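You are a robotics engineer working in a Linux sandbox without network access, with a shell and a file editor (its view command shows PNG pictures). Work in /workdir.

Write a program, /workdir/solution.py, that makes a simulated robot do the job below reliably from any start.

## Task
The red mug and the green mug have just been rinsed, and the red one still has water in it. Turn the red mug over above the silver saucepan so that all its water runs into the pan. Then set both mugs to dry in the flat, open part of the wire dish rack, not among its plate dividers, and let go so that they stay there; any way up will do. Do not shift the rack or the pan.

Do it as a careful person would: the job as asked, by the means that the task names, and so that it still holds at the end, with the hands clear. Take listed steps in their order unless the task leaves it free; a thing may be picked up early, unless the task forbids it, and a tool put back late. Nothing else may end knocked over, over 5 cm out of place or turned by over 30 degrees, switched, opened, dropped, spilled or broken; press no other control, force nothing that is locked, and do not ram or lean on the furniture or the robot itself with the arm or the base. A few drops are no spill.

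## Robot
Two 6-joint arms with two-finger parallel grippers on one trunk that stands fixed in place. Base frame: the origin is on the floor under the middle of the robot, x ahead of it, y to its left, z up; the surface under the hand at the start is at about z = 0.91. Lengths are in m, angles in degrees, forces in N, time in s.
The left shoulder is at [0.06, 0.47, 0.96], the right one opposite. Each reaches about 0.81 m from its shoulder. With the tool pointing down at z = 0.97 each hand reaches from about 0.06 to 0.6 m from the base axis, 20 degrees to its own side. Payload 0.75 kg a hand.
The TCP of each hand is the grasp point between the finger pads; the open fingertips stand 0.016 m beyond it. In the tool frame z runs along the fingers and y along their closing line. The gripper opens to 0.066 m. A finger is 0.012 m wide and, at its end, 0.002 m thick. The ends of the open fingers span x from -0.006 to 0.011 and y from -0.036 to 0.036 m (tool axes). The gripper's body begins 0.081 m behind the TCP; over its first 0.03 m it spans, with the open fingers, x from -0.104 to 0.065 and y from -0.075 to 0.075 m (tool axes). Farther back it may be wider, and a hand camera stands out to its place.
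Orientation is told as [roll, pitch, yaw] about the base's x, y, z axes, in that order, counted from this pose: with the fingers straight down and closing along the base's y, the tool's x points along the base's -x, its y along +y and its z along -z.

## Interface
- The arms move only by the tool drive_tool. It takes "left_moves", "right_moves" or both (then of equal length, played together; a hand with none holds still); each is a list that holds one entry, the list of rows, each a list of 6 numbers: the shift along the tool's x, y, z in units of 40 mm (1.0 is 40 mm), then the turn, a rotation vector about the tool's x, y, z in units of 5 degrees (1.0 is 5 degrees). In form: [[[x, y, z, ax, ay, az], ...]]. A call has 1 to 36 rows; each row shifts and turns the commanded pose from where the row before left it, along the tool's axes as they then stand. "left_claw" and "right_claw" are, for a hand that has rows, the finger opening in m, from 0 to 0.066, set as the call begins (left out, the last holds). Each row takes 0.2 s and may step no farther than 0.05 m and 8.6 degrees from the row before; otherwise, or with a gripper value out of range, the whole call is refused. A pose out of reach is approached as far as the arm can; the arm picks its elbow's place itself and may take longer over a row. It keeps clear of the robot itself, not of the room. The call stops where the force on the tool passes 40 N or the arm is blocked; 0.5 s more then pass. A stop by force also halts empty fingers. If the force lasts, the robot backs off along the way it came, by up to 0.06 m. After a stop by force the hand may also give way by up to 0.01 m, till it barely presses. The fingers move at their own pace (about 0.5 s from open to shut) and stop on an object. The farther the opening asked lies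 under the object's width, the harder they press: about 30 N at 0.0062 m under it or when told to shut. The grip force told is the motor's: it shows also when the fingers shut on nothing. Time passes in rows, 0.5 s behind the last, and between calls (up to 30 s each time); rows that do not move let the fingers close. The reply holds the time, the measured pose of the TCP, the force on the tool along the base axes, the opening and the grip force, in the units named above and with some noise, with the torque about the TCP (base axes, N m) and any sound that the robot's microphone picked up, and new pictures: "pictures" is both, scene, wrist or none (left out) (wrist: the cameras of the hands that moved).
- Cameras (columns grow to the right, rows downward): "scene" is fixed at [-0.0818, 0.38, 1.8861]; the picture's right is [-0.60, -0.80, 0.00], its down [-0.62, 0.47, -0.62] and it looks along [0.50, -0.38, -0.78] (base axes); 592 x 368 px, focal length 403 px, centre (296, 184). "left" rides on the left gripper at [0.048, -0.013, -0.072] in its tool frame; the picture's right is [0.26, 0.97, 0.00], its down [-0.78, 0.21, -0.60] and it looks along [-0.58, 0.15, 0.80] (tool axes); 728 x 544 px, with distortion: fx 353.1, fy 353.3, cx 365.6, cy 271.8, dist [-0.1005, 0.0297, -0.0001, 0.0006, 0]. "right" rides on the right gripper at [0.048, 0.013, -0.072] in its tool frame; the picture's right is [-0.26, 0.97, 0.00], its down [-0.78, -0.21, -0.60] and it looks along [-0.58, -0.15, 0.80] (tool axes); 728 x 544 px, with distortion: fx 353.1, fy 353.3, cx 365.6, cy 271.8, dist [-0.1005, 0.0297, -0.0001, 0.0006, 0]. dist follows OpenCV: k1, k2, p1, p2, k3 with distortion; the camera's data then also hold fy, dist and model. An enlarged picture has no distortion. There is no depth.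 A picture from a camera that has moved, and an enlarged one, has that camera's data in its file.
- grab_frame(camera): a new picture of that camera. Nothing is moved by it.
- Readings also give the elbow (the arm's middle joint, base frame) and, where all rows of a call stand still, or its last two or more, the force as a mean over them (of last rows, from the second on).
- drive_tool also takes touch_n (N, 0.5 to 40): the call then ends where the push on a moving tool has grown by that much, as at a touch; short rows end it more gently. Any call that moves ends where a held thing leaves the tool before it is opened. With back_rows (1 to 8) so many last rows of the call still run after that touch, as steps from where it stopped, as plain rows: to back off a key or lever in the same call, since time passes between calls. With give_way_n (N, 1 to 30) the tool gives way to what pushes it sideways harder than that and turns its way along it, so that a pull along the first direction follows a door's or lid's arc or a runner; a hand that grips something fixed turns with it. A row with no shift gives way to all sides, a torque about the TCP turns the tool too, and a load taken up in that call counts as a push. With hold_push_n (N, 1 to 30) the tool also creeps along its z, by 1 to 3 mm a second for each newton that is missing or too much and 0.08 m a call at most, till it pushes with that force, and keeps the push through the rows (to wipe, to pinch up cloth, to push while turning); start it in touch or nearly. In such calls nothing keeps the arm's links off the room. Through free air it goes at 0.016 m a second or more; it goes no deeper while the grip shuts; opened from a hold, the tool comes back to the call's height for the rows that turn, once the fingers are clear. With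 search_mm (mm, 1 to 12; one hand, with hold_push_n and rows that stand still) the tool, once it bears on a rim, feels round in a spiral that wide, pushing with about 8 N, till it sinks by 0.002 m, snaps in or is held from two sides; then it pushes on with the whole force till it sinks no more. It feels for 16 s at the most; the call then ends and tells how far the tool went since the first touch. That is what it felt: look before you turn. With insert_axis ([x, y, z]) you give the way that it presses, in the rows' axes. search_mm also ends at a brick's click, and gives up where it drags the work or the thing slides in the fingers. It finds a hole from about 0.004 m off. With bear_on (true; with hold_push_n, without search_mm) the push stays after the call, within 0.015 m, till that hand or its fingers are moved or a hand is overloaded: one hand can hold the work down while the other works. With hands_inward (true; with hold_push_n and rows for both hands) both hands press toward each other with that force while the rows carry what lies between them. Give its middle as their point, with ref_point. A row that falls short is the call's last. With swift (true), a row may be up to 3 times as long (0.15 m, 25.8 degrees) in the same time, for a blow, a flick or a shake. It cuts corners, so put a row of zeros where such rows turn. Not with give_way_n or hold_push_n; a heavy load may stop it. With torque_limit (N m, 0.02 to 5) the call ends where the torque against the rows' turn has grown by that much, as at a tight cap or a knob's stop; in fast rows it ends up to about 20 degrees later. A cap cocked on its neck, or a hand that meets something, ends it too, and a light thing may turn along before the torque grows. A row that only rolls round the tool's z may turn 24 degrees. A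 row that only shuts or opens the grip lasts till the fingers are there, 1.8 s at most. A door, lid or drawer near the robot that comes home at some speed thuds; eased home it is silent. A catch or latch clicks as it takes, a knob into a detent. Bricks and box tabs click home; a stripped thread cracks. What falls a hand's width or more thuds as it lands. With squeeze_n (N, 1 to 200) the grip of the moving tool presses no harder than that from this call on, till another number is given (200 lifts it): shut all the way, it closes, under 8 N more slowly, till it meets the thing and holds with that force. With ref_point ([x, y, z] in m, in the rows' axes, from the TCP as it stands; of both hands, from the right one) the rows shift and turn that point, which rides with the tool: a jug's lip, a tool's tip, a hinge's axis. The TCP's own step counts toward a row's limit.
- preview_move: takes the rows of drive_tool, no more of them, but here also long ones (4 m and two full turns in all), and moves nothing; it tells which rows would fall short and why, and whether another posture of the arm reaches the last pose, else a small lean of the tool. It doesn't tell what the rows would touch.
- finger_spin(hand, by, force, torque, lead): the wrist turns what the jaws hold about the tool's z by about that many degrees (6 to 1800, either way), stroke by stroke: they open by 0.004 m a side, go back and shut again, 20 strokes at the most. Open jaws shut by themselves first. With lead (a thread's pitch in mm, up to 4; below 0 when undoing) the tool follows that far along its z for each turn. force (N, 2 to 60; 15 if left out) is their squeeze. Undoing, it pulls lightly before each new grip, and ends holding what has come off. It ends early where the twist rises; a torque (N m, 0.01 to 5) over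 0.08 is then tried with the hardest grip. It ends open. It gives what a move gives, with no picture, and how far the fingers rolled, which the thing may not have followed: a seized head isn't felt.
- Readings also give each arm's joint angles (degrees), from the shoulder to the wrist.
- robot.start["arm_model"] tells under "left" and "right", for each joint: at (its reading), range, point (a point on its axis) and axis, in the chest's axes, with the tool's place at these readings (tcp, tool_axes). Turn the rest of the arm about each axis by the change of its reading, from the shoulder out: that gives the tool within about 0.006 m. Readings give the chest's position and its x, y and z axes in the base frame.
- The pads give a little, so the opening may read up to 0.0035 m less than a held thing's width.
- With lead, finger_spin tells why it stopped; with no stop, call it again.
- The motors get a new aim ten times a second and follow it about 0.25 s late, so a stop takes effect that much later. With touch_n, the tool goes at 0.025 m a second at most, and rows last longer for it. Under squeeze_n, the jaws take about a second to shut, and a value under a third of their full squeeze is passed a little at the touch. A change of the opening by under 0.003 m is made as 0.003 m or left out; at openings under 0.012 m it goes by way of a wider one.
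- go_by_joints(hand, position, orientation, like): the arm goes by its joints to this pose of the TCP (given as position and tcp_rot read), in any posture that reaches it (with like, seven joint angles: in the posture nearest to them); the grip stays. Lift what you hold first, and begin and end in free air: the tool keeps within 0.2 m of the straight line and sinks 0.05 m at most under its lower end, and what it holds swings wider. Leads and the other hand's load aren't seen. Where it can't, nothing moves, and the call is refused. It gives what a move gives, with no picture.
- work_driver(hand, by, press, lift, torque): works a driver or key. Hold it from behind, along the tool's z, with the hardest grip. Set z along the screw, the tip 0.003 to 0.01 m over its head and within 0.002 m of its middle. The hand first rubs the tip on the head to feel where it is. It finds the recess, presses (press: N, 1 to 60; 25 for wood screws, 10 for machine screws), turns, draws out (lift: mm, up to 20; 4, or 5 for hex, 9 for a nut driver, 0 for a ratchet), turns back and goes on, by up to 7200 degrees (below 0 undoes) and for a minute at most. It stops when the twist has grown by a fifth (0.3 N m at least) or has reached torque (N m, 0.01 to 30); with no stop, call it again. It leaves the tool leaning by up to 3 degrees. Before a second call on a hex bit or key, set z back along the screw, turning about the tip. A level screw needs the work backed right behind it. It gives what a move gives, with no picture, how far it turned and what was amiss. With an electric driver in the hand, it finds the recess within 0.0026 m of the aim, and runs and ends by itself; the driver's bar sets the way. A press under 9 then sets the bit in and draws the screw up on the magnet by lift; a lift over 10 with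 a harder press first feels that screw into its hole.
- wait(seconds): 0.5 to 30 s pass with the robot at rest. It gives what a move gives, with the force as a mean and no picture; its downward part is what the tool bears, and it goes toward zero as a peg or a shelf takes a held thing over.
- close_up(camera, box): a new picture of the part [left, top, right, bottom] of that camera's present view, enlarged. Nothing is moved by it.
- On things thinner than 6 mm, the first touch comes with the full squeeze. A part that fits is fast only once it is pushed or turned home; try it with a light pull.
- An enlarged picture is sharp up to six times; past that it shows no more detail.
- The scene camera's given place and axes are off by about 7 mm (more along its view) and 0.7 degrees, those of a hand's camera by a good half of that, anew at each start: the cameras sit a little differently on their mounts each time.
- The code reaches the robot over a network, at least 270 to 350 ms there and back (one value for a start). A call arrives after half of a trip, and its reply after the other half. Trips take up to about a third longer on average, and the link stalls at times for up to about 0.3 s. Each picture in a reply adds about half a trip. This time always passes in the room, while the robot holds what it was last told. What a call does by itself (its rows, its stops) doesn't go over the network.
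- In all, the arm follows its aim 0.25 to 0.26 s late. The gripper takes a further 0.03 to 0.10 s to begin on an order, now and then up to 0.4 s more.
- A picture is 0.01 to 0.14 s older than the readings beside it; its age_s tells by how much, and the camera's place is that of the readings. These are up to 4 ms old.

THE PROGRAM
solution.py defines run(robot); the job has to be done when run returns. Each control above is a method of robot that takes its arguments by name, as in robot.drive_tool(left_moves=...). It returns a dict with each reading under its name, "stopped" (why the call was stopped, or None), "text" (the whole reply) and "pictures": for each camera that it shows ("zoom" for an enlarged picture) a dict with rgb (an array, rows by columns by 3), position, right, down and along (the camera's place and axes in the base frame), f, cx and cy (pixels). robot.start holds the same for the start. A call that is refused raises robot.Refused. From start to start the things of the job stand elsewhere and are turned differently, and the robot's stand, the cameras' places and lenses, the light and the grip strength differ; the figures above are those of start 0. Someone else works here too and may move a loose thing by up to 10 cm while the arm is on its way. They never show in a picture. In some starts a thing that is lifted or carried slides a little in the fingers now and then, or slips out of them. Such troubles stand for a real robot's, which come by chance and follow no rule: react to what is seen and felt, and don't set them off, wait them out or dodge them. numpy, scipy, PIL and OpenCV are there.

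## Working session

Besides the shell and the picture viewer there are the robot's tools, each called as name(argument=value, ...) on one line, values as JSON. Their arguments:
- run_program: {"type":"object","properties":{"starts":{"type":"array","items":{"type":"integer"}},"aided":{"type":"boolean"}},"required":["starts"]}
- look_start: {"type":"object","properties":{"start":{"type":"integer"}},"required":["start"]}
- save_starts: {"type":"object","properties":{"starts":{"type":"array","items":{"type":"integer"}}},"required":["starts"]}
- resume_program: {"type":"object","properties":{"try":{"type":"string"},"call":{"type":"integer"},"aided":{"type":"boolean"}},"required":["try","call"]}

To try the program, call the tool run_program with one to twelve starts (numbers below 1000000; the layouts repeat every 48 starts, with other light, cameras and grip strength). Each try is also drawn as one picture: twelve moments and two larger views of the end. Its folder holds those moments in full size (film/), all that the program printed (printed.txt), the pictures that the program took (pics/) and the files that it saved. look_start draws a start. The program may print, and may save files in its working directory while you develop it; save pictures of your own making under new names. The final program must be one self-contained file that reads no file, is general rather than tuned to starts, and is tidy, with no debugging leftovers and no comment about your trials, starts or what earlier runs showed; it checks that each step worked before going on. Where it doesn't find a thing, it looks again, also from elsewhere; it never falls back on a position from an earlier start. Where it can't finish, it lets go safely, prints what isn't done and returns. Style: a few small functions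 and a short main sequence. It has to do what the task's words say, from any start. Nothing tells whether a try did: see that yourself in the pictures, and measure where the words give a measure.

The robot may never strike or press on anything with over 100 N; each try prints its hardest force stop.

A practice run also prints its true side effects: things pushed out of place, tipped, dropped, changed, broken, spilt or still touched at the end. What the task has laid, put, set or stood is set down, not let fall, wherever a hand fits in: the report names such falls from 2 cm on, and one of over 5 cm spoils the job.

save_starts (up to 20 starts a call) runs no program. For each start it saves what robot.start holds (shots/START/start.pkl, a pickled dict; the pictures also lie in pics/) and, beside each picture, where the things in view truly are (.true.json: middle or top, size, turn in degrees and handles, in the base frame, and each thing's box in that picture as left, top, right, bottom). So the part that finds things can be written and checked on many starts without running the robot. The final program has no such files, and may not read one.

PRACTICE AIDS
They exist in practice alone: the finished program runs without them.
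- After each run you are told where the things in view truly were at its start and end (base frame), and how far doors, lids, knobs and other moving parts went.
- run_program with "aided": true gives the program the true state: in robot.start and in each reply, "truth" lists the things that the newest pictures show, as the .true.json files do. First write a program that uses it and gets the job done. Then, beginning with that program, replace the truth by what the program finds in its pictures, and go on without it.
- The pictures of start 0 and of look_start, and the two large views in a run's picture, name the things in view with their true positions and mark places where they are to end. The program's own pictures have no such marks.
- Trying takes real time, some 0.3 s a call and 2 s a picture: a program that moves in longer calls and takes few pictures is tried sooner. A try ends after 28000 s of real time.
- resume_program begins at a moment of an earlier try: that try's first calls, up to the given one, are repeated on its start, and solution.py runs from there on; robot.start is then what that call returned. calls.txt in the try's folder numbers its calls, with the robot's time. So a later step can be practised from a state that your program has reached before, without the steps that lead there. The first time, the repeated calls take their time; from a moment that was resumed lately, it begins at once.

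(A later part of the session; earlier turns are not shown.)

run_program(starts=[0,2,7,16,21,23,26,29], aided=true)

```text
start 0: the program ran to its end; ended at 324 s after 131 calls; force stops 0; side effects: none; picture: runs/019_start0/film.png
truly, at the start (base frame, m): mug middle [0.363, 0.128, 0.957], turned 138.0 degrees; saucepan middle [0.415, -0.15, 0.977], turned -179.0 degrees; dish rack top [0.537, 0.2, 0.934], turned -90.0 degrees; mug middle [0.322, 0.291, 0.957], turned -169.0 degrees; mug middle [0.56, -0.51, 0.957], turned -120.0 degrees; tumbler middle [0.55, -0.375, 0.956], turned -90.0 degrees; mug middle [0.38, -0.768, 0.957], turned -90.0 degrees; teapot lid middle [0.6, -0.724, 1.039], turned -90.0 degrees; crockery cupboard drawer middle [0.49, -0.545, 0.785], slid to 0.0 (shut 0.0, open 0.487); teapot middle [0.6, -0.72, 0.969], turned -90.0 degrees; measuring jug middle [0.71, -0.46, 0.982], turned -110.0 degrees
truly, at the end (base frame, m): mug middle [0.54, 0.146, 0.981], turned -136.0 degrees; saucepan middle [0.415, -0.15, 0.977], turned -179.0 degrees; dish rack top [0.537, 0.2, 0.934], turned -90.0 degrees; mug middle [0.549, 0.286, 0.981], turned -72.0 degrees; mug middle [0.38, -0.768, 0.957], turned -90.0 degrees
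truly, parts that move: crockery cupboard drawer slides from 0 (shut) to 487 (open) mm: 0 at the start, 0 to 0 on the way, 0 at the end; spray bottle trigger turns from 0 (shut) to 20 (open) degrees: -0 at the start, -0 to -0 on the way, -0 at the end; kettle switch turns from 0 (shut) to 14 (open) degrees: 0 at the start, 0 to 0 on the way, 0 at the end; kettle lid turns from 0 (shut) to 82 (open) degrees: -0 at the start, -0 to -0 on the way, -0 at the end

start 2: the program ran to its end; ended at 303 s after 64 calls; force stops 0; side effects: green mug was dropped, not set down; mug was let fall 15 cm into its place; picture: runs/019_start2/film.png
truly, at the start (base frame, m): mug middle [0.419, 0.01, 0.957], turned 171.0 degrees; saucepan middle [0.734, -0.233, 0.977], turned 16.0 degrees; dish rack top [0.637, 0.15, 0.934], turned -90.0 degrees; mug middle [0.41, 0.17, 0.957], turned -134.0 degrees; tumbler middle [0.65, -0.425, 0.956], turned -90.0 degrees; mug middle [0.66, -0.56, 0.957], turned -120.0 degrees; mug middle [0.48, -0.818, 0.957], turned -90.0 degrees
truly, at the end (base frame, m): mug middle [0.419, 0.01, 0.957], turned 171.0 degrees; saucepan middle [0.734, -0.233, 0.977], turned 16.0 degrees; dish rack top [0.637, 0.15, 0.934], turned -90.0 degrees; mug middle [0.477, 0.091, 0.941], turned -113.0 degrees; mug middle [0.48, -0.818, 0.957], turned -90.0 degrees
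truly, parts that move: crockery cupboard drawer slides from 0 (shut) to 487 (open) mm: 0 at the start, 0 to 0 on the way, 0 at the end

start 7: the program ran to its end; ended at 322 s after 78 calls; force stops 0; side effects: green mug was dropped, not set down; mug was let fall 9 cm into its place; picture: runs/019_start7/film.png
truly, at the start (base frame, m): mug middle [0.366, -0.016, 0.957], turned -113.0 degrees; saucepan middle [0.61, -0.215, 0.977], turned -4.0 degrees; dish rack top [0.587, 0.15, 0.934], turned -90.0 degrees; mug middle [0.446, 0.146, 0.957], turned 83.0 degrees; tumbler middle [0.6, -0.425, 0.956], turned -90.0 degrees; mug middle [0.61, -0.56, 0.957], turned -120.0 degrees; mug middle [0.43, -0.818, 0.957], turned -90.0 degrees
truly, at the end (base frame, m): mug middle [0.366, -0.016, 0.957], turned -113.0 degrees; saucepan middle [0.61, -0.215, 0.977], turned -4.0 degrees; dish rack top [0.587, 0.15, 0.934], turned -90.0 degrees; mug middle [0.464, 0.03, 0.962], turned 31.0 degrees; mug middle [0.43, -0.818, 0.957], turned -90.0 degrees

start 16: the program ran to its end; ended at 353 s after 124 calls; force stops 0; side effects: green mug was dropped, not set down; picture: runs/019_start16/film.png
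truly, at the start (base frame, m): mug middle [0.387, -0.084, 0.957], turned -22.0 degrees; saucepan middle [0.652, -0.25, 0.977], turned 0.0 degrees; dish rack top [0.594, 0.099, 0.934], turned -91.0 degrees; mug middle [0.419, 0.21, 0.957], turned -155.0 degrees; tumbler middle [0.6, -0.475, 0.956], turned -90.0 degrees; mug middle [0.61, -0.61, 0.957], turned -120.0 degrees
truly, at the end (base frame, m): mug middle [0.387, -0.084, 0.957], turned -22.0 degrees; saucepan middle [0.652, -0.25, 0.977], turned 0.0 degrees; dish rack top [0.594, 0.099, 0.934], turned -91.0 degrees; mug middle [0.43, -0.868, 0.957], turned -90.0 degrees
truly, parts that move: soap dispenser pump slides from 0 (shut) to 13 (open) mm: -0 at the start, -0 to -0 on the way, -0 at the end

start 21: the program ran to its end; ended at 308 s after 64 calls; force stops 0; side effects: green mug was dropped, not set down; mug was let fall 7 cm into its place; picture: runs/019_start21/film.png
truly, at the start (base frame, m): mug middle [0.396, -0.018, 0.957], turned 136.0 degrees; saucepan middle [0.566, -0.25, 0.977], turned -172.0 degrees; dish rack top [0.587, 0.15, 0.934], turned -90.0 degrees; mug middle [0.395, 0.13, 0.957], turned -166.0 degrees; tumbler middle [0.6, -0.425, 0.956], turned -90.0 degrees; mug middle [0.61, -0.56, 0.957], turned -120.0 degrees; mug middle [0.43, -0.818, 0.957], turned -90.0 degrees
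truly, at the end (base frame, m): mug middle [0.395, -0.02, 0.957], turned 137.0 degrees; saucepan middle [0.566, -0.25, 0.977], turned -172.0 degrees; dish rack top [0.587, 0.15, 0.934], turned -90.0 degrees; mug middle [0.437, 0.057, 0.956], turned -142.0 degrees; mug middle [0.43, -0.818, 0.957], turned -90.0 degrees
truly, parts that move: crockery cupboard drawer slides from 0 (shut) to 487 (open) mm: 0 at the start, 0 to 0 on the way, 0 at the end; spray bottle trigger turns from 0 (shut) to 20 (open) degrees: -0 at the start, -0 to -0 on the way, -0 at the end

start 23: the program ran to its end; ended at 305 s after 58 calls; force stops 0; side effects: green mug was dropped, not set down; mug was let fall 17 cm into its place; picture: runs/019_start23/film.png
truly, at the start (base frame, m): mug middle [0.331, 0.009, 0.957], turned -175.0 degrees; saucepan middle [0.602, -0.15, 0.977], turned 0.0 degrees; dish rack top [0.542, 0.273, 0.934], turned -91.0 degrees; mug middle [0.298, 0.26, 0.957], turned 30.0 degrees; mug middle [0.56, -0.51, 0.957], turned -120.0 degrees; tumbler middle [0.55, -0.375, 0.956], turned -90.0 degrees; mug middle [0.38, -0.768, 0.957], turned -90.0 degrees; teapot lid middle [0.6, -0.724, 1.039], turned -90.0 degrees; teapot middle [0.6, -0.72, 0.969], turned -90.0 degrees; dish rack middle [0.625, 0.271, 0.973], turned -91.0 degrees; measuring jug middle [0.71, -0.46, 0.982], turned -110.0 degrees
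truly, at the end (base frame, m): mug middle [0.331, 0.009, 0.957], turned -175.0 degrees; saucepan middle [0.602, -0.15, 0.977], turned 0.0 degrees; dish rack top [0.542, 0.273, 0.934], turned -91.0 degrees; mug middle [0.369, 0.177, 0.941], turned 36.0 degrees; mug middle [0.38, -0.768, 0.957], turned -90.0 degrees
truly, parts that move: kettle switch turns from 0 (shut) to 14 (open) degrees: 0 at the start, 0 to 0 on the way, 0 at the end; kettle lid turns from 0 (shut) to 82 (open) degrees: -0 at the start, -0 to -0 on the way, -0 at the end

start 26: the program ran to its end; ended at 434 s after 157 calls; force stops 0; side effects: green mug was dropped, not set down; picture: runs/019_start26/film.png
truly, at the start (base frame, m): mug middle [0.404, -0.108, 0.957], turned -172.0 degrees; saucepan middle [0.708, -0.244, 0.977], turned 1.0 degrees; dish rack top [0.587, 0.15, 0.934], turned -90.0 degrees; mug middle [0.383, 0.243, 0.957], turned -61.0 degrees; tumbler middle [0.6, -0.425, 0.956], turned -90.0 degrees; mug middle [0.61, -0.56, 0.957], turned -120.0 degrees; mug middle [0.43, -0.818, 0.957], turned -90.0 degrees
truly, at the end (base frame, m): mug middle [0.404, -0.108, 0.957], turned -172.0 degrees; saucepan middle [0.708, -0.244, 0.977], turned 1.0 degrees; dish rack top [0.587, 0.15, 0.934], turned -90.0 degrees; mug middle [0.158, 0.451, 0.034], turned -166.0 degrees; mug middle [0.43, -0.818, 0.957], turned -90.0 degrees

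start 29: the program ran to its end; ended at 506 s after 200 calls; force stops 0; side effects: spilled 55 ml or g; something was spilt; picture: runs/019_start29/film.png
truly, at the start (base frame, m): mug middle [0.401, -0.129, 0.957], turned -24.0 degrees; saucepan middle [0.742, -0.273, 0.977], turned -22.0 degrees; dish rack top [0.637, 0.1, 0.934], turned -90.0 degrees; mug middle [0.415, 0.2, 0.957], turned 118.0 degrees; tumbler middle [0.65, -0.475, 0.956], turned -90.0 degrees; mug middle [0.66, -0.61, 0.957], turned -120.0 degrees
truly, at the end (base frame, m): mug middle [0.644, 0.122, 0.981], turned 157.0 degrees; saucepan middle [0.742, -0.273, 0.977], turned -22.0 degrees; dish rack top [0.639, 0.1, 0.934], turned -90.0 degrees; mug middle [0.628, 0.229, 0.981], turned 116.0 degrees
```

```bash
cd /workdir; for s in 0 2 7 16 21 23 26 29; do echo "=== $s"; sed -n '/LET SLIP/,$p' runs/019_start$s/out.txt | grep -v "dish rack 0\|saucepan 0" | cut -c1-190 | awk 'NR<=15' ; done
```

```text
=== 0
[35 106] == LET SLIP green mug 4 (0.363 0.290 0.976 h-168 t4) fingers [1.033 0.389]
[37 109] Setback: the mug is not in the fingers
[39 116] locate green mug 0.11 (0.362 0.297 0.910 h-167 t0) T(0.341 0.294 0.909 h-168 t0) tilt0 m=(193, 214)
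[41 124] locate green mug 0.12 (0.361 0.294 0.910 h-167 t0) T(0.341 0.294 0.909 h-168 t0) tilt0 m=(154, 214)
[41 124] plan [2.5 1.5 1.6 2.7 2.4 2.6 8.8 2.6 9.2] [-38.8    0.46  11.04   0.     0.    -0.11   0.01  48.55   0.     0.     9.86] 0.28
[41 124] == pick_up left
[43 132]   confirm [ 1.9 -5.3  3.1] (0.361 0.287 0.913 h-165 t3) m=(174, 214)
[46 136]   confirm [ 1.7  0.9 -0.3] (0.363 0.288 0.913 h-167 t3) m=(133, 189)
[48 138]   confirm [ 1.8  1.4 -0.6] (0.364 0.289 0.912 h-167 t4) m=(113, 195)
[52 148]   grasp slid 2.6 tip(lean 11 t 2.2 r 36.0 z 69.9) tip(lean 12 t 1.8 r 37.0 z 68.5) w 0.005 (0.366 0.290 1.060 h-165 t2) T(0.341 0.293 1.057 h-166 t0) tilt2 m=(94, 195)
[52 148] plan [2.7 1.5 1.9 2.8] [-0.1   0.   42.76  0.    0.   11.31] 0.55
[57 157] locate red mug 0.11 (0.400 0.120 0.910 h139 t0) T(0.377 0.115 0.909 h138 t0) tilt0 m=(121, 214)
[58 157]   grasp slid 1.6 tip(lean 12 t 1.8 r 37.0 z 68.5) tip(lean 11 t 1.1 r 37.3 z 68.0) w 0.005 (0.574 0.311 1.070 h-69 t11) T(0.537 0.310 1.073 h-71 t0) tilt11 m=(87, 195)
[58 157] == put_down left
[65 173]   lowered [ 1.7  0.7 -2. ] [3.9 5.8 7.2] [13.9, -2.5, 17.5] (0.575 0.308 0.932 h-70 t1)
=== 2
[36 110] == LET SLIP green mug 7 (0.432 0.189 1.062 h-137 t4) fingers [0.868 0.234]
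[37 112] SOUND ['heard: thud']
[38 113] Setback: the mug is not in the fingers
[41 123] locate green mug 0.11 (0.448 0.121 0.949 h-112 t90) T[0.477, 0.091, 0.941] yaw-113.0 tilt89 mine [0.486 0.088 0.958] axis -22 m=(97, 214)
[43 132] locate green mug 0.12 (0.460 0.115 0.949 h-110 t90) T[0.477, 0.091, 0.941] yaw-113.0 tilt89 mine [0.499 0.083 0.94 ] axis -20 m=(74, 214)
[43 132] plan [ 1.5  0.4  1.9  2.8 -3.   2.9  4.4 -1.7  1.2] [121.87  -0.44 -50.75   0.     2.04  -0.09  -0.01 158.44   0.02   3.86   3.98] 0.86
[43 132] plan [ 0.  -0.3  0.6  2.8 -0.9  2.8  4.1 -2.1  1.2] [ 144.36   -1.    -60.      0.     14.      0.11   -0.02 -135.09    0.03   12.     21.66] 2.47
[43 132] plan [ 3.1  1.5  1.7  2.5 -2.5  2.9  4.2 -2.   1.2] [ 102.01    0.6   -60.      0.      0.      0.46    0.12 -164.58    0.      9.71   15.01] 0.92
[43 132] plan [ 5.   1.9  3.1  2.7 -0.8  2.8  4.1 -2.   1.2] [144.69  -0.72 -60.     0.    12.56   0.43  -0.13 151.01   0.01   0.24   0.19] 1.03
[43 132] Setback: no hand can take the green mug
[45 155] locate green mug 0.11 (0.448 0.121 0.949 h68 t90) T[0.477, 0.091, 0.941] yaw-113.0 tilt89 mine [0.492 0.105 0.93 ] axis -22 m=(96, 214)
[47 164] locate green mug 0.12 (0.461 0.115 0.949 h-110 t90) T[0.477, 0.091, 0.941] yaw-113.0 tilt89 mine [0.5   0.084 0.94 ] axis -20 m=(71, 214)
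[47 164] plan [ 0.6  0.3  1.3  2.8 -3.   2.9  4.6 -1.7  1.2] [ 124.47   -0.9   -50.91    0.      0.     -0.02   -0.01 -163.17    0.01    0.71    0.3 ] 0.94
[47 164] plan [ 0.1 -0.4  0.5  2.8 -0.9  2.8  4.1 -2.1  1.1] [ 145.38   -0.29  -60.      0.02   14.61    0.11   -0.02 -137.3     0.03    9.91   18.35] 2.46
[47 164] plan [ 6.3  7.2  2.   2.6 -2.5  2.9  4.3 -2.   1.2] [102.24   0.5  -60.     0.     2.41   0.44   0.18 145.58   0.04   4.39  20.19] 1.13
=== 7
[44 145] == LET SLIP green mug 5 (0.377 0.121 1.003 h82 t7) fingers [0.948 0.225]
[45 147] SOUND ['heard: thud']
[46 149] Setback: the mug is not in the fingers
[49 160] locate green mug 0.11 (0.461 -0.002 0.949 h32 t90) T[0.464, 0.03, 0.962] yaw31.0 tilt89 mine [0.452 0.048 0.951] axis 122 m=(78, 213)
[52 172] locate green mug 0.12 None T[0.464, 0.03, 0.962] yaw31.0 tilt89 mine [0.452 0.048 0.951] axis 122 m=(40, 173)
[52 172] Setback: the green mug is not where it was
[55 184] locate green mug 0.11 (0.461 -0.001 0.949 h32 t90) T[0.464, 0.03, 0.962] yaw31.0 tilt89 mine [0.452 0.049 0.951] axis 122 m=(83, 213)
[58 196] locate green mug 0.12 (0.421 -0.013 0.949 h113 t90) T[0.464, 0.03, 0.962] yaw31.0 tilt89 mine [0.462 0.013 0.932] axis 23 m=(67, 214)
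[58 196] plan [ 1.7  0.7  2.8  2.5  0.2  2.8  7.1 -1.3  1.2] [-104.05    0.74  -57.72    0.02    5.06   -0.08    0.02 -152.15    0.      2.12   25.57] 1.24
[58 196] plan [ 0.8  0.3  0.7  2.5 -3.4  2.9  4.5 -1.3  1.2] [-104.11   -0.31  -60.      0.      0.38    0.15    0.03  162.54    0.02    1.81   18.1 ] 2.08
[58 196] plan [ 4.2  1.1  2.5  2.4  0.2  2.8  7.1 -1.3  1.2] [-104.28    0.79  -57.41    0.01    9.57    0.4     0.13 -155.72    0.02    7.91    3.23] 0.90
[58 196] plan [ 2.8  2.1  2.2  2.7 -3.4  2.9  4.7 -1.3  1.2] [-102.49   -0.09  -60.      0.      6.21    0.36   -0.15 -141.44    0.      1.2    10.34] 1.24
[58 196] Setback: no hand can take the green mug
[61 222] locate green mug 0.11 (0.461 -0.001 0.949 h32 t90) T[0.464, 0.03, 0.962] yaw31.0 tilt89 mine [0.452 0.049 0.951] axis 122 m=(81, 213)
[64 234] locate green mug 0.12 (0.421 -0.013 0.949 h113 t90) T[0.464, 0.03, 0.962] yaw31.0 tilt89 mine [0.461 0.013 0.932] axis 23 m=(70, 214)
=== 16
[44 132] == LET SLIP green mug 5 (0.410 0.296 0.998 h-156 t3) fingers [0.959 0.323]
[45 134] SOUND ['heard: thud']
[46 136] Setback: the mug is not in the fingers
[49 147] locate green mug 0.11 None T(0.369 -0.077 0.909 h-22 t0) tilt0 m=(0, 183)
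[51 147] locate green mug 0.07 (0.875 0.360 0.949 h179 t90) T(0.369 -0.077 0.909 h-22 t0) tilt0 m=(54, 213)
[54 160] locate green mug 0.12 None T(0.369 -0.077 0.909 h-22 t0) tilt0 m=(34, 214)
[54 160] Setback: the green mug is not where it was
[57 171] locate green mug 0.11 None T(0.369 -0.077 0.909 h-22 t0) tilt0 m=(36, 213)
[59 171] locate green mug 0.07 (0.874 0.360 0.949 h180 t90) T(0.369 -0.077 0.909 h-22 t0) tilt0 m=(54, 213)
[62 183] locate green mug 0.12 None T(0.369 -0.077 0.909 h-22 t0) tilt0 m=(35, 214)
[62 183] Setback: the green mug is not where it was
[65 194] locate green mug 0.11 None T(0.369 -0.077 0.909 h-22 t0) tilt0 m=(48, 213)
[67 194] locate green mug 0.07 None T(0.369 -0.077 0.909 h-22 t0) tilt0 m=(34, 213)
[68 194] locate green mug 0.07 None T(0.369 -0.077 0.909 h-22 t0) tilt0 m=(0, 213)
[69 194] locate green mug 0.07 None T(0.369 -0.077 0.909 h-22 t0) tilt0 m=(3, 214)
=== 21
[36 110] == LET SLIP green mug 5 (0.414 0.134 0.998 h-162 t3) fingers [0.933 0.621]
[38 114] Setback: the mug is not in the fingers
[41 124] locate green mug 0.11 (0.429 0.100 0.949 h-142 t90) T[0.437, 0.057, 0.956] yaw-142.0 tilt89 mine [0.445 0.052 0.957] axis -52 m=(92, 213)
[43 133] locate green mug 0.12 (0.426 0.110 0.949 h-137 t90) T[0.437, 0.057, 0.956] yaw-142.0 tilt89 mine [0.446 0.064 0.956] axis -47 m=(89, 214)
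[43 133] plan [ 0.4  0.7  2.6  2.4 -3.6  2.9  1.4 -1.   1.2] [ -95.97   -0.44  -51.09    0.      3.26   -0.03    0.02 -138.7     0.02    0.33   28.84] 1.34
[43 133] plan [ 0.   0.   0.   2.7  0.1  2.7  1.  -1.4  0.9] [ 162.52   -0.12  -54.96    0.06   12.88    0.13    0.03 -170.      0.06    0.1     7.  ] 2.37
[43 133] plan [ 5.9  4.   3.5  2.8 -3.6  2.9  1.4 -1.   1.2] [ -96.23   -0.91  -51.01    0.      0.36    0.41    0.12 -118.9     0.01    1.41   11.13] 0.58
[43 133] plan [ 2.8  1.9  1.6  2.5  0.5  2.7  1.8 -1.2  1.1] [152.88  -0.82 -53.37   0.02   8.87   0.41   0.13 160.97   0.     9.81  26.43] 1.05
[43 133] Setback: no hand can take the green mug
[45 155] locate green mug 0.11 (0.426 0.103 0.949 h-141 t90) T[0.437, 0.057, 0.956] yaw-142.0 tilt89 mine [0.442 0.055 0.957] axis -51 m=(74, 213)
[47 164] locate green mug 0.12 (0.427 0.111 0.949 h-137 t90) T[0.437, 0.057, 0.956] yaw-142.0 tilt89 mine [0.446 0.064 0.956] axis -47 m=(92, 214)
[47 164] plan [ 0.8  0.6  2.4  2.7 -3.2  2.9  4.1 -1.4  1.2] [-142.29   -0.67  -60.      0.      0.04   -0.08    0.02 -150.57    0.09    0.48   13.44] 1.41
[47 164] plan [ 0.2  0.   0.9  2.7  2.3  2.7  2.  -1.5  1. ] [-28.93   0.96  52.09   0.02  14.68   0.14   0.01 -21.74   0.01  11.96  22.82] 2.30
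[47 164] plan [ 4.6  2.1  1.8  2.5 -3.2  2.9  4.1 -1.4  1.2] [-142.3    -0.37  -60.      0.      6.16    0.43    0.1   164.76    0.01   11.25   18.58] 0.98
[47 164] plan [ 2.4  2.1  2.5  2.7  0.9  2.7  2.  -1.1  1.2] [151.27  -0.32 -51.48   0.     5.67   0.43  -0.17 147.45   0.05   5.6   30.  ] 1.36
=== 23
[31 108] == LET SLIP green mug 7 (0.269 0.266 1.060 h32 t3) fingers [ 0.918 -0.611]
[32 110] SOUND ['heard: thud']
[33 112] Setback: the mug is not in the fingers
[35 119] locate green mug 0.11 (0.317 0.213 0.949 h37 t90) T[0.369, 0.177, 0.941] yaw36.0 tilt89 mine [0.359 0.184 0.94 ] axis -53 m=(80, 213)
[37 128] locate green mug 0.12 (0.316 0.224 0.949 h36 t90) T[0.369, 0.177, 0.941] yaw36.0 tilt89 mine [0.358 0.195 0.94 ] axis -54 m=(106, 214)
[37 128] plan [ 0.5  1.   2.2  2.8 -1.4  2.4  0.8 -1.1  3.4] [-142.31   -0.66  -60.      0.01   18.99    0.07   -0.01  122.23    0.05    0.11    4.61] 1.56
[37 128] plan [ 0.  -0.5  0.2  2.7  0.2  2.6  1.9 -2.   3.7] [-57.89   0.98  60.     0.03   5.26   0.15  -0.02 -15.5    0.02   7.41  16.88] 2.63
[37 128] plan [ 3.1  2.4  2.2  2.6 -1.4  2.4  0.8 -1.1  3.7] [-142.21   -1.    -60.      0.06    9.53    0.33    0.13  154.87    0.01   11.05   11.77] 1.26
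[37 128] plan [ 3.6  1.6  2.4  2.8  0.4  2.7  2.6 -1.4  3.3] [132.27  -0.6  -26.     0.    15.4    0.33  -0.1  149.     0.02   0.1    1.18] 0.34
[37 128] Setback: no hand can take the green mug
[39 151] locate green mug 0.11 (0.317 0.212 0.949 h37 t90) T[0.369, 0.177, 0.941] yaw36.0 tilt89 mine [0.359 0.184 0.94 ] axis -53 m=(78, 213)
[41 160] locate green mug 0.12 (0.316 0.224 0.949 h37 t90) T[0.369, 0.177, 0.941] yaw36.0 tilt89 mine [0.358 0.196 0.94 ] axis -53 m=(110, 213)
[41 160] plan [ 1.4  0.9  2.5  2.8 -1.4  2.5  1.  -1.1  3.7] [ 40.5    0.13  60.     0.05   0.    -0.06   0.   -70.66   0.05   7.96  20.46] 1.36
[41 160] plan [ 0.2 -0.5  0.3  2.7  0.1  2.5  1.9 -1.9  3.4] [-58.23   0.12  59.33   0.    13.91   0.15   0.01  -4.82   0.01   9.2   19.46] 2.67
[41 160] plan [ 3.7  4.4  2.8  2.8 -1.4  2.4  0.9 -1.1  3.7] [-142.01   -0.97  -60.      0.02    5.6     0.3     0.13 -103.41    0.01    3.64   14.01] 1.01
=== 26
[33 103] == LET SLIP green mug 4 (0.376 0.242 0.967 h-61 t0) fingers [0.952 0.063]
[34 105] SOUND ['heard: thud, thud']
[35 107] Setback: the mug is not in the fingers
[38 119] locate green mug 0.11 None T(0.423 -0.105 0.909 h-172 t0) tilt0 m=(0, 206)
[40 119] locate green mug 0.07 None T(0.423 -0.105 0.909 h-172 t0) tilt0 m=(13, 213)
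[41 119] locate green mug 0.07 None T(0.423 -0.105 0.909 h-172 t0) tilt0 m=(18, 213)
[42 119] locate green mug 0.07 None T(0.423 -0.105 0.909 h-172 t0) tilt0 m=(23, 214)
[43 119] locate green mug 0.07 None T(0.423 -0.105 0.909 h-172 t0) tilt0 m=(17, 213)
[45 132] locate green mug 0.2 None T(0.423 -0.105 0.909 h-172 t0) tilt0 m=(0, 213)
[47 137] locate green mug 0.2 None T(0.423 -0.105 0.909 h-172 t0) tilt0 m=(36, 214)
[49 142] locate green mug 0.2 None T(0.423 -0.105 0.909 h-172 t0) tilt0 m=(0, 214)
[52 156] locate green mug 0.2 None T(0.423 -0.105 0.909 h-172 t0) tilt0 m=(11, 214)
[54 160] locate green mug 0.2 None T(0.423 -0.105 0.909 h-172 t0) tilt0 m=(0, 214)
[56 165] locate green mug 0.2 None T(0.619 -0.544 0.909 h-120 t0) tilt0 m=(3, 110)
[56 165] Setback: the green mug is not to be seen
=== 29
[50 147] == LET SLIP green mug 6 (0.483 0.147 1.015 h118 t4) fingers [-0.14  -0.998]
[51 149] SOUND ['heard: thud']
[52 151] Setback: the mug is not in the fingers
[55 162] locate green mug 0.11 (0.478 0.153 0.910 h117 t0) T(0.488 0.143 0.909 h116 t0) tilt0 m=(99, 213)
[57 172] locate green mug 0.12 (0.479 0.154 0.910 h118 t0) T(0.488 0.143 0.909 h116 t0) tilt0 m=(126, 214)
[57 172] plan [1.8 1.1 1.2 2.7 1.8 2.7 5.4 4.2 3.5] [23.32 -0.05 33.21  0.01  5.05 -0.11 -0.    9.71  0.    0.15 15.86] 1.30
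[57 172] == pick_up left
[60 181]   confirm [-2.3 -2.4 -1. ] (0.477 0.151 0.909 h120 t1) m=(97, 186)
[63 185]   confirm [ 0.8 -0.4 -0.1] (0.479 0.150 0.909 h118 t2) m=(91, 185)
[66 188]   confirm [ 1.3  0.1 -0.6] (0.479 0.150 0.908 h118 t1) m=(71, 191)
[70 198]   grasp slid 3.7 tip(lean 33 t 6.6 r -36.0 z 75.6) tip(lean 33 t 9.4 r -35.8 z 76.3) w 0.0052 (0.473 0.157 1.047 h123 t4) T(0.478 0.149 1.049 h120 t0) tilt3 m=(59, 192)
[70 198] plan [1.7 1.1 1.3 2.7] [-0.11 -0.01  6.79  0.    0.   14.77] 0.84
[75 203] locate red mug 0.11 (0.374 -0.115 0.910 h-27 t0) T(0.384 -0.121 0.909 h-24 t0) tilt0 m=(137, 214)
[76 203]   grasp slid 0.8 tip(lean 33 t 9.4 r -35.8 z 76.3) tip(lean 33 t 8.6 r -36.0 z 76.0) w 0.0052 (0.626 0.217 1.071 h116 t14) T(0.625 0.214 1.071 h115 t0) tilt13 m=(64, 192)
[76 203] == put_down left
```

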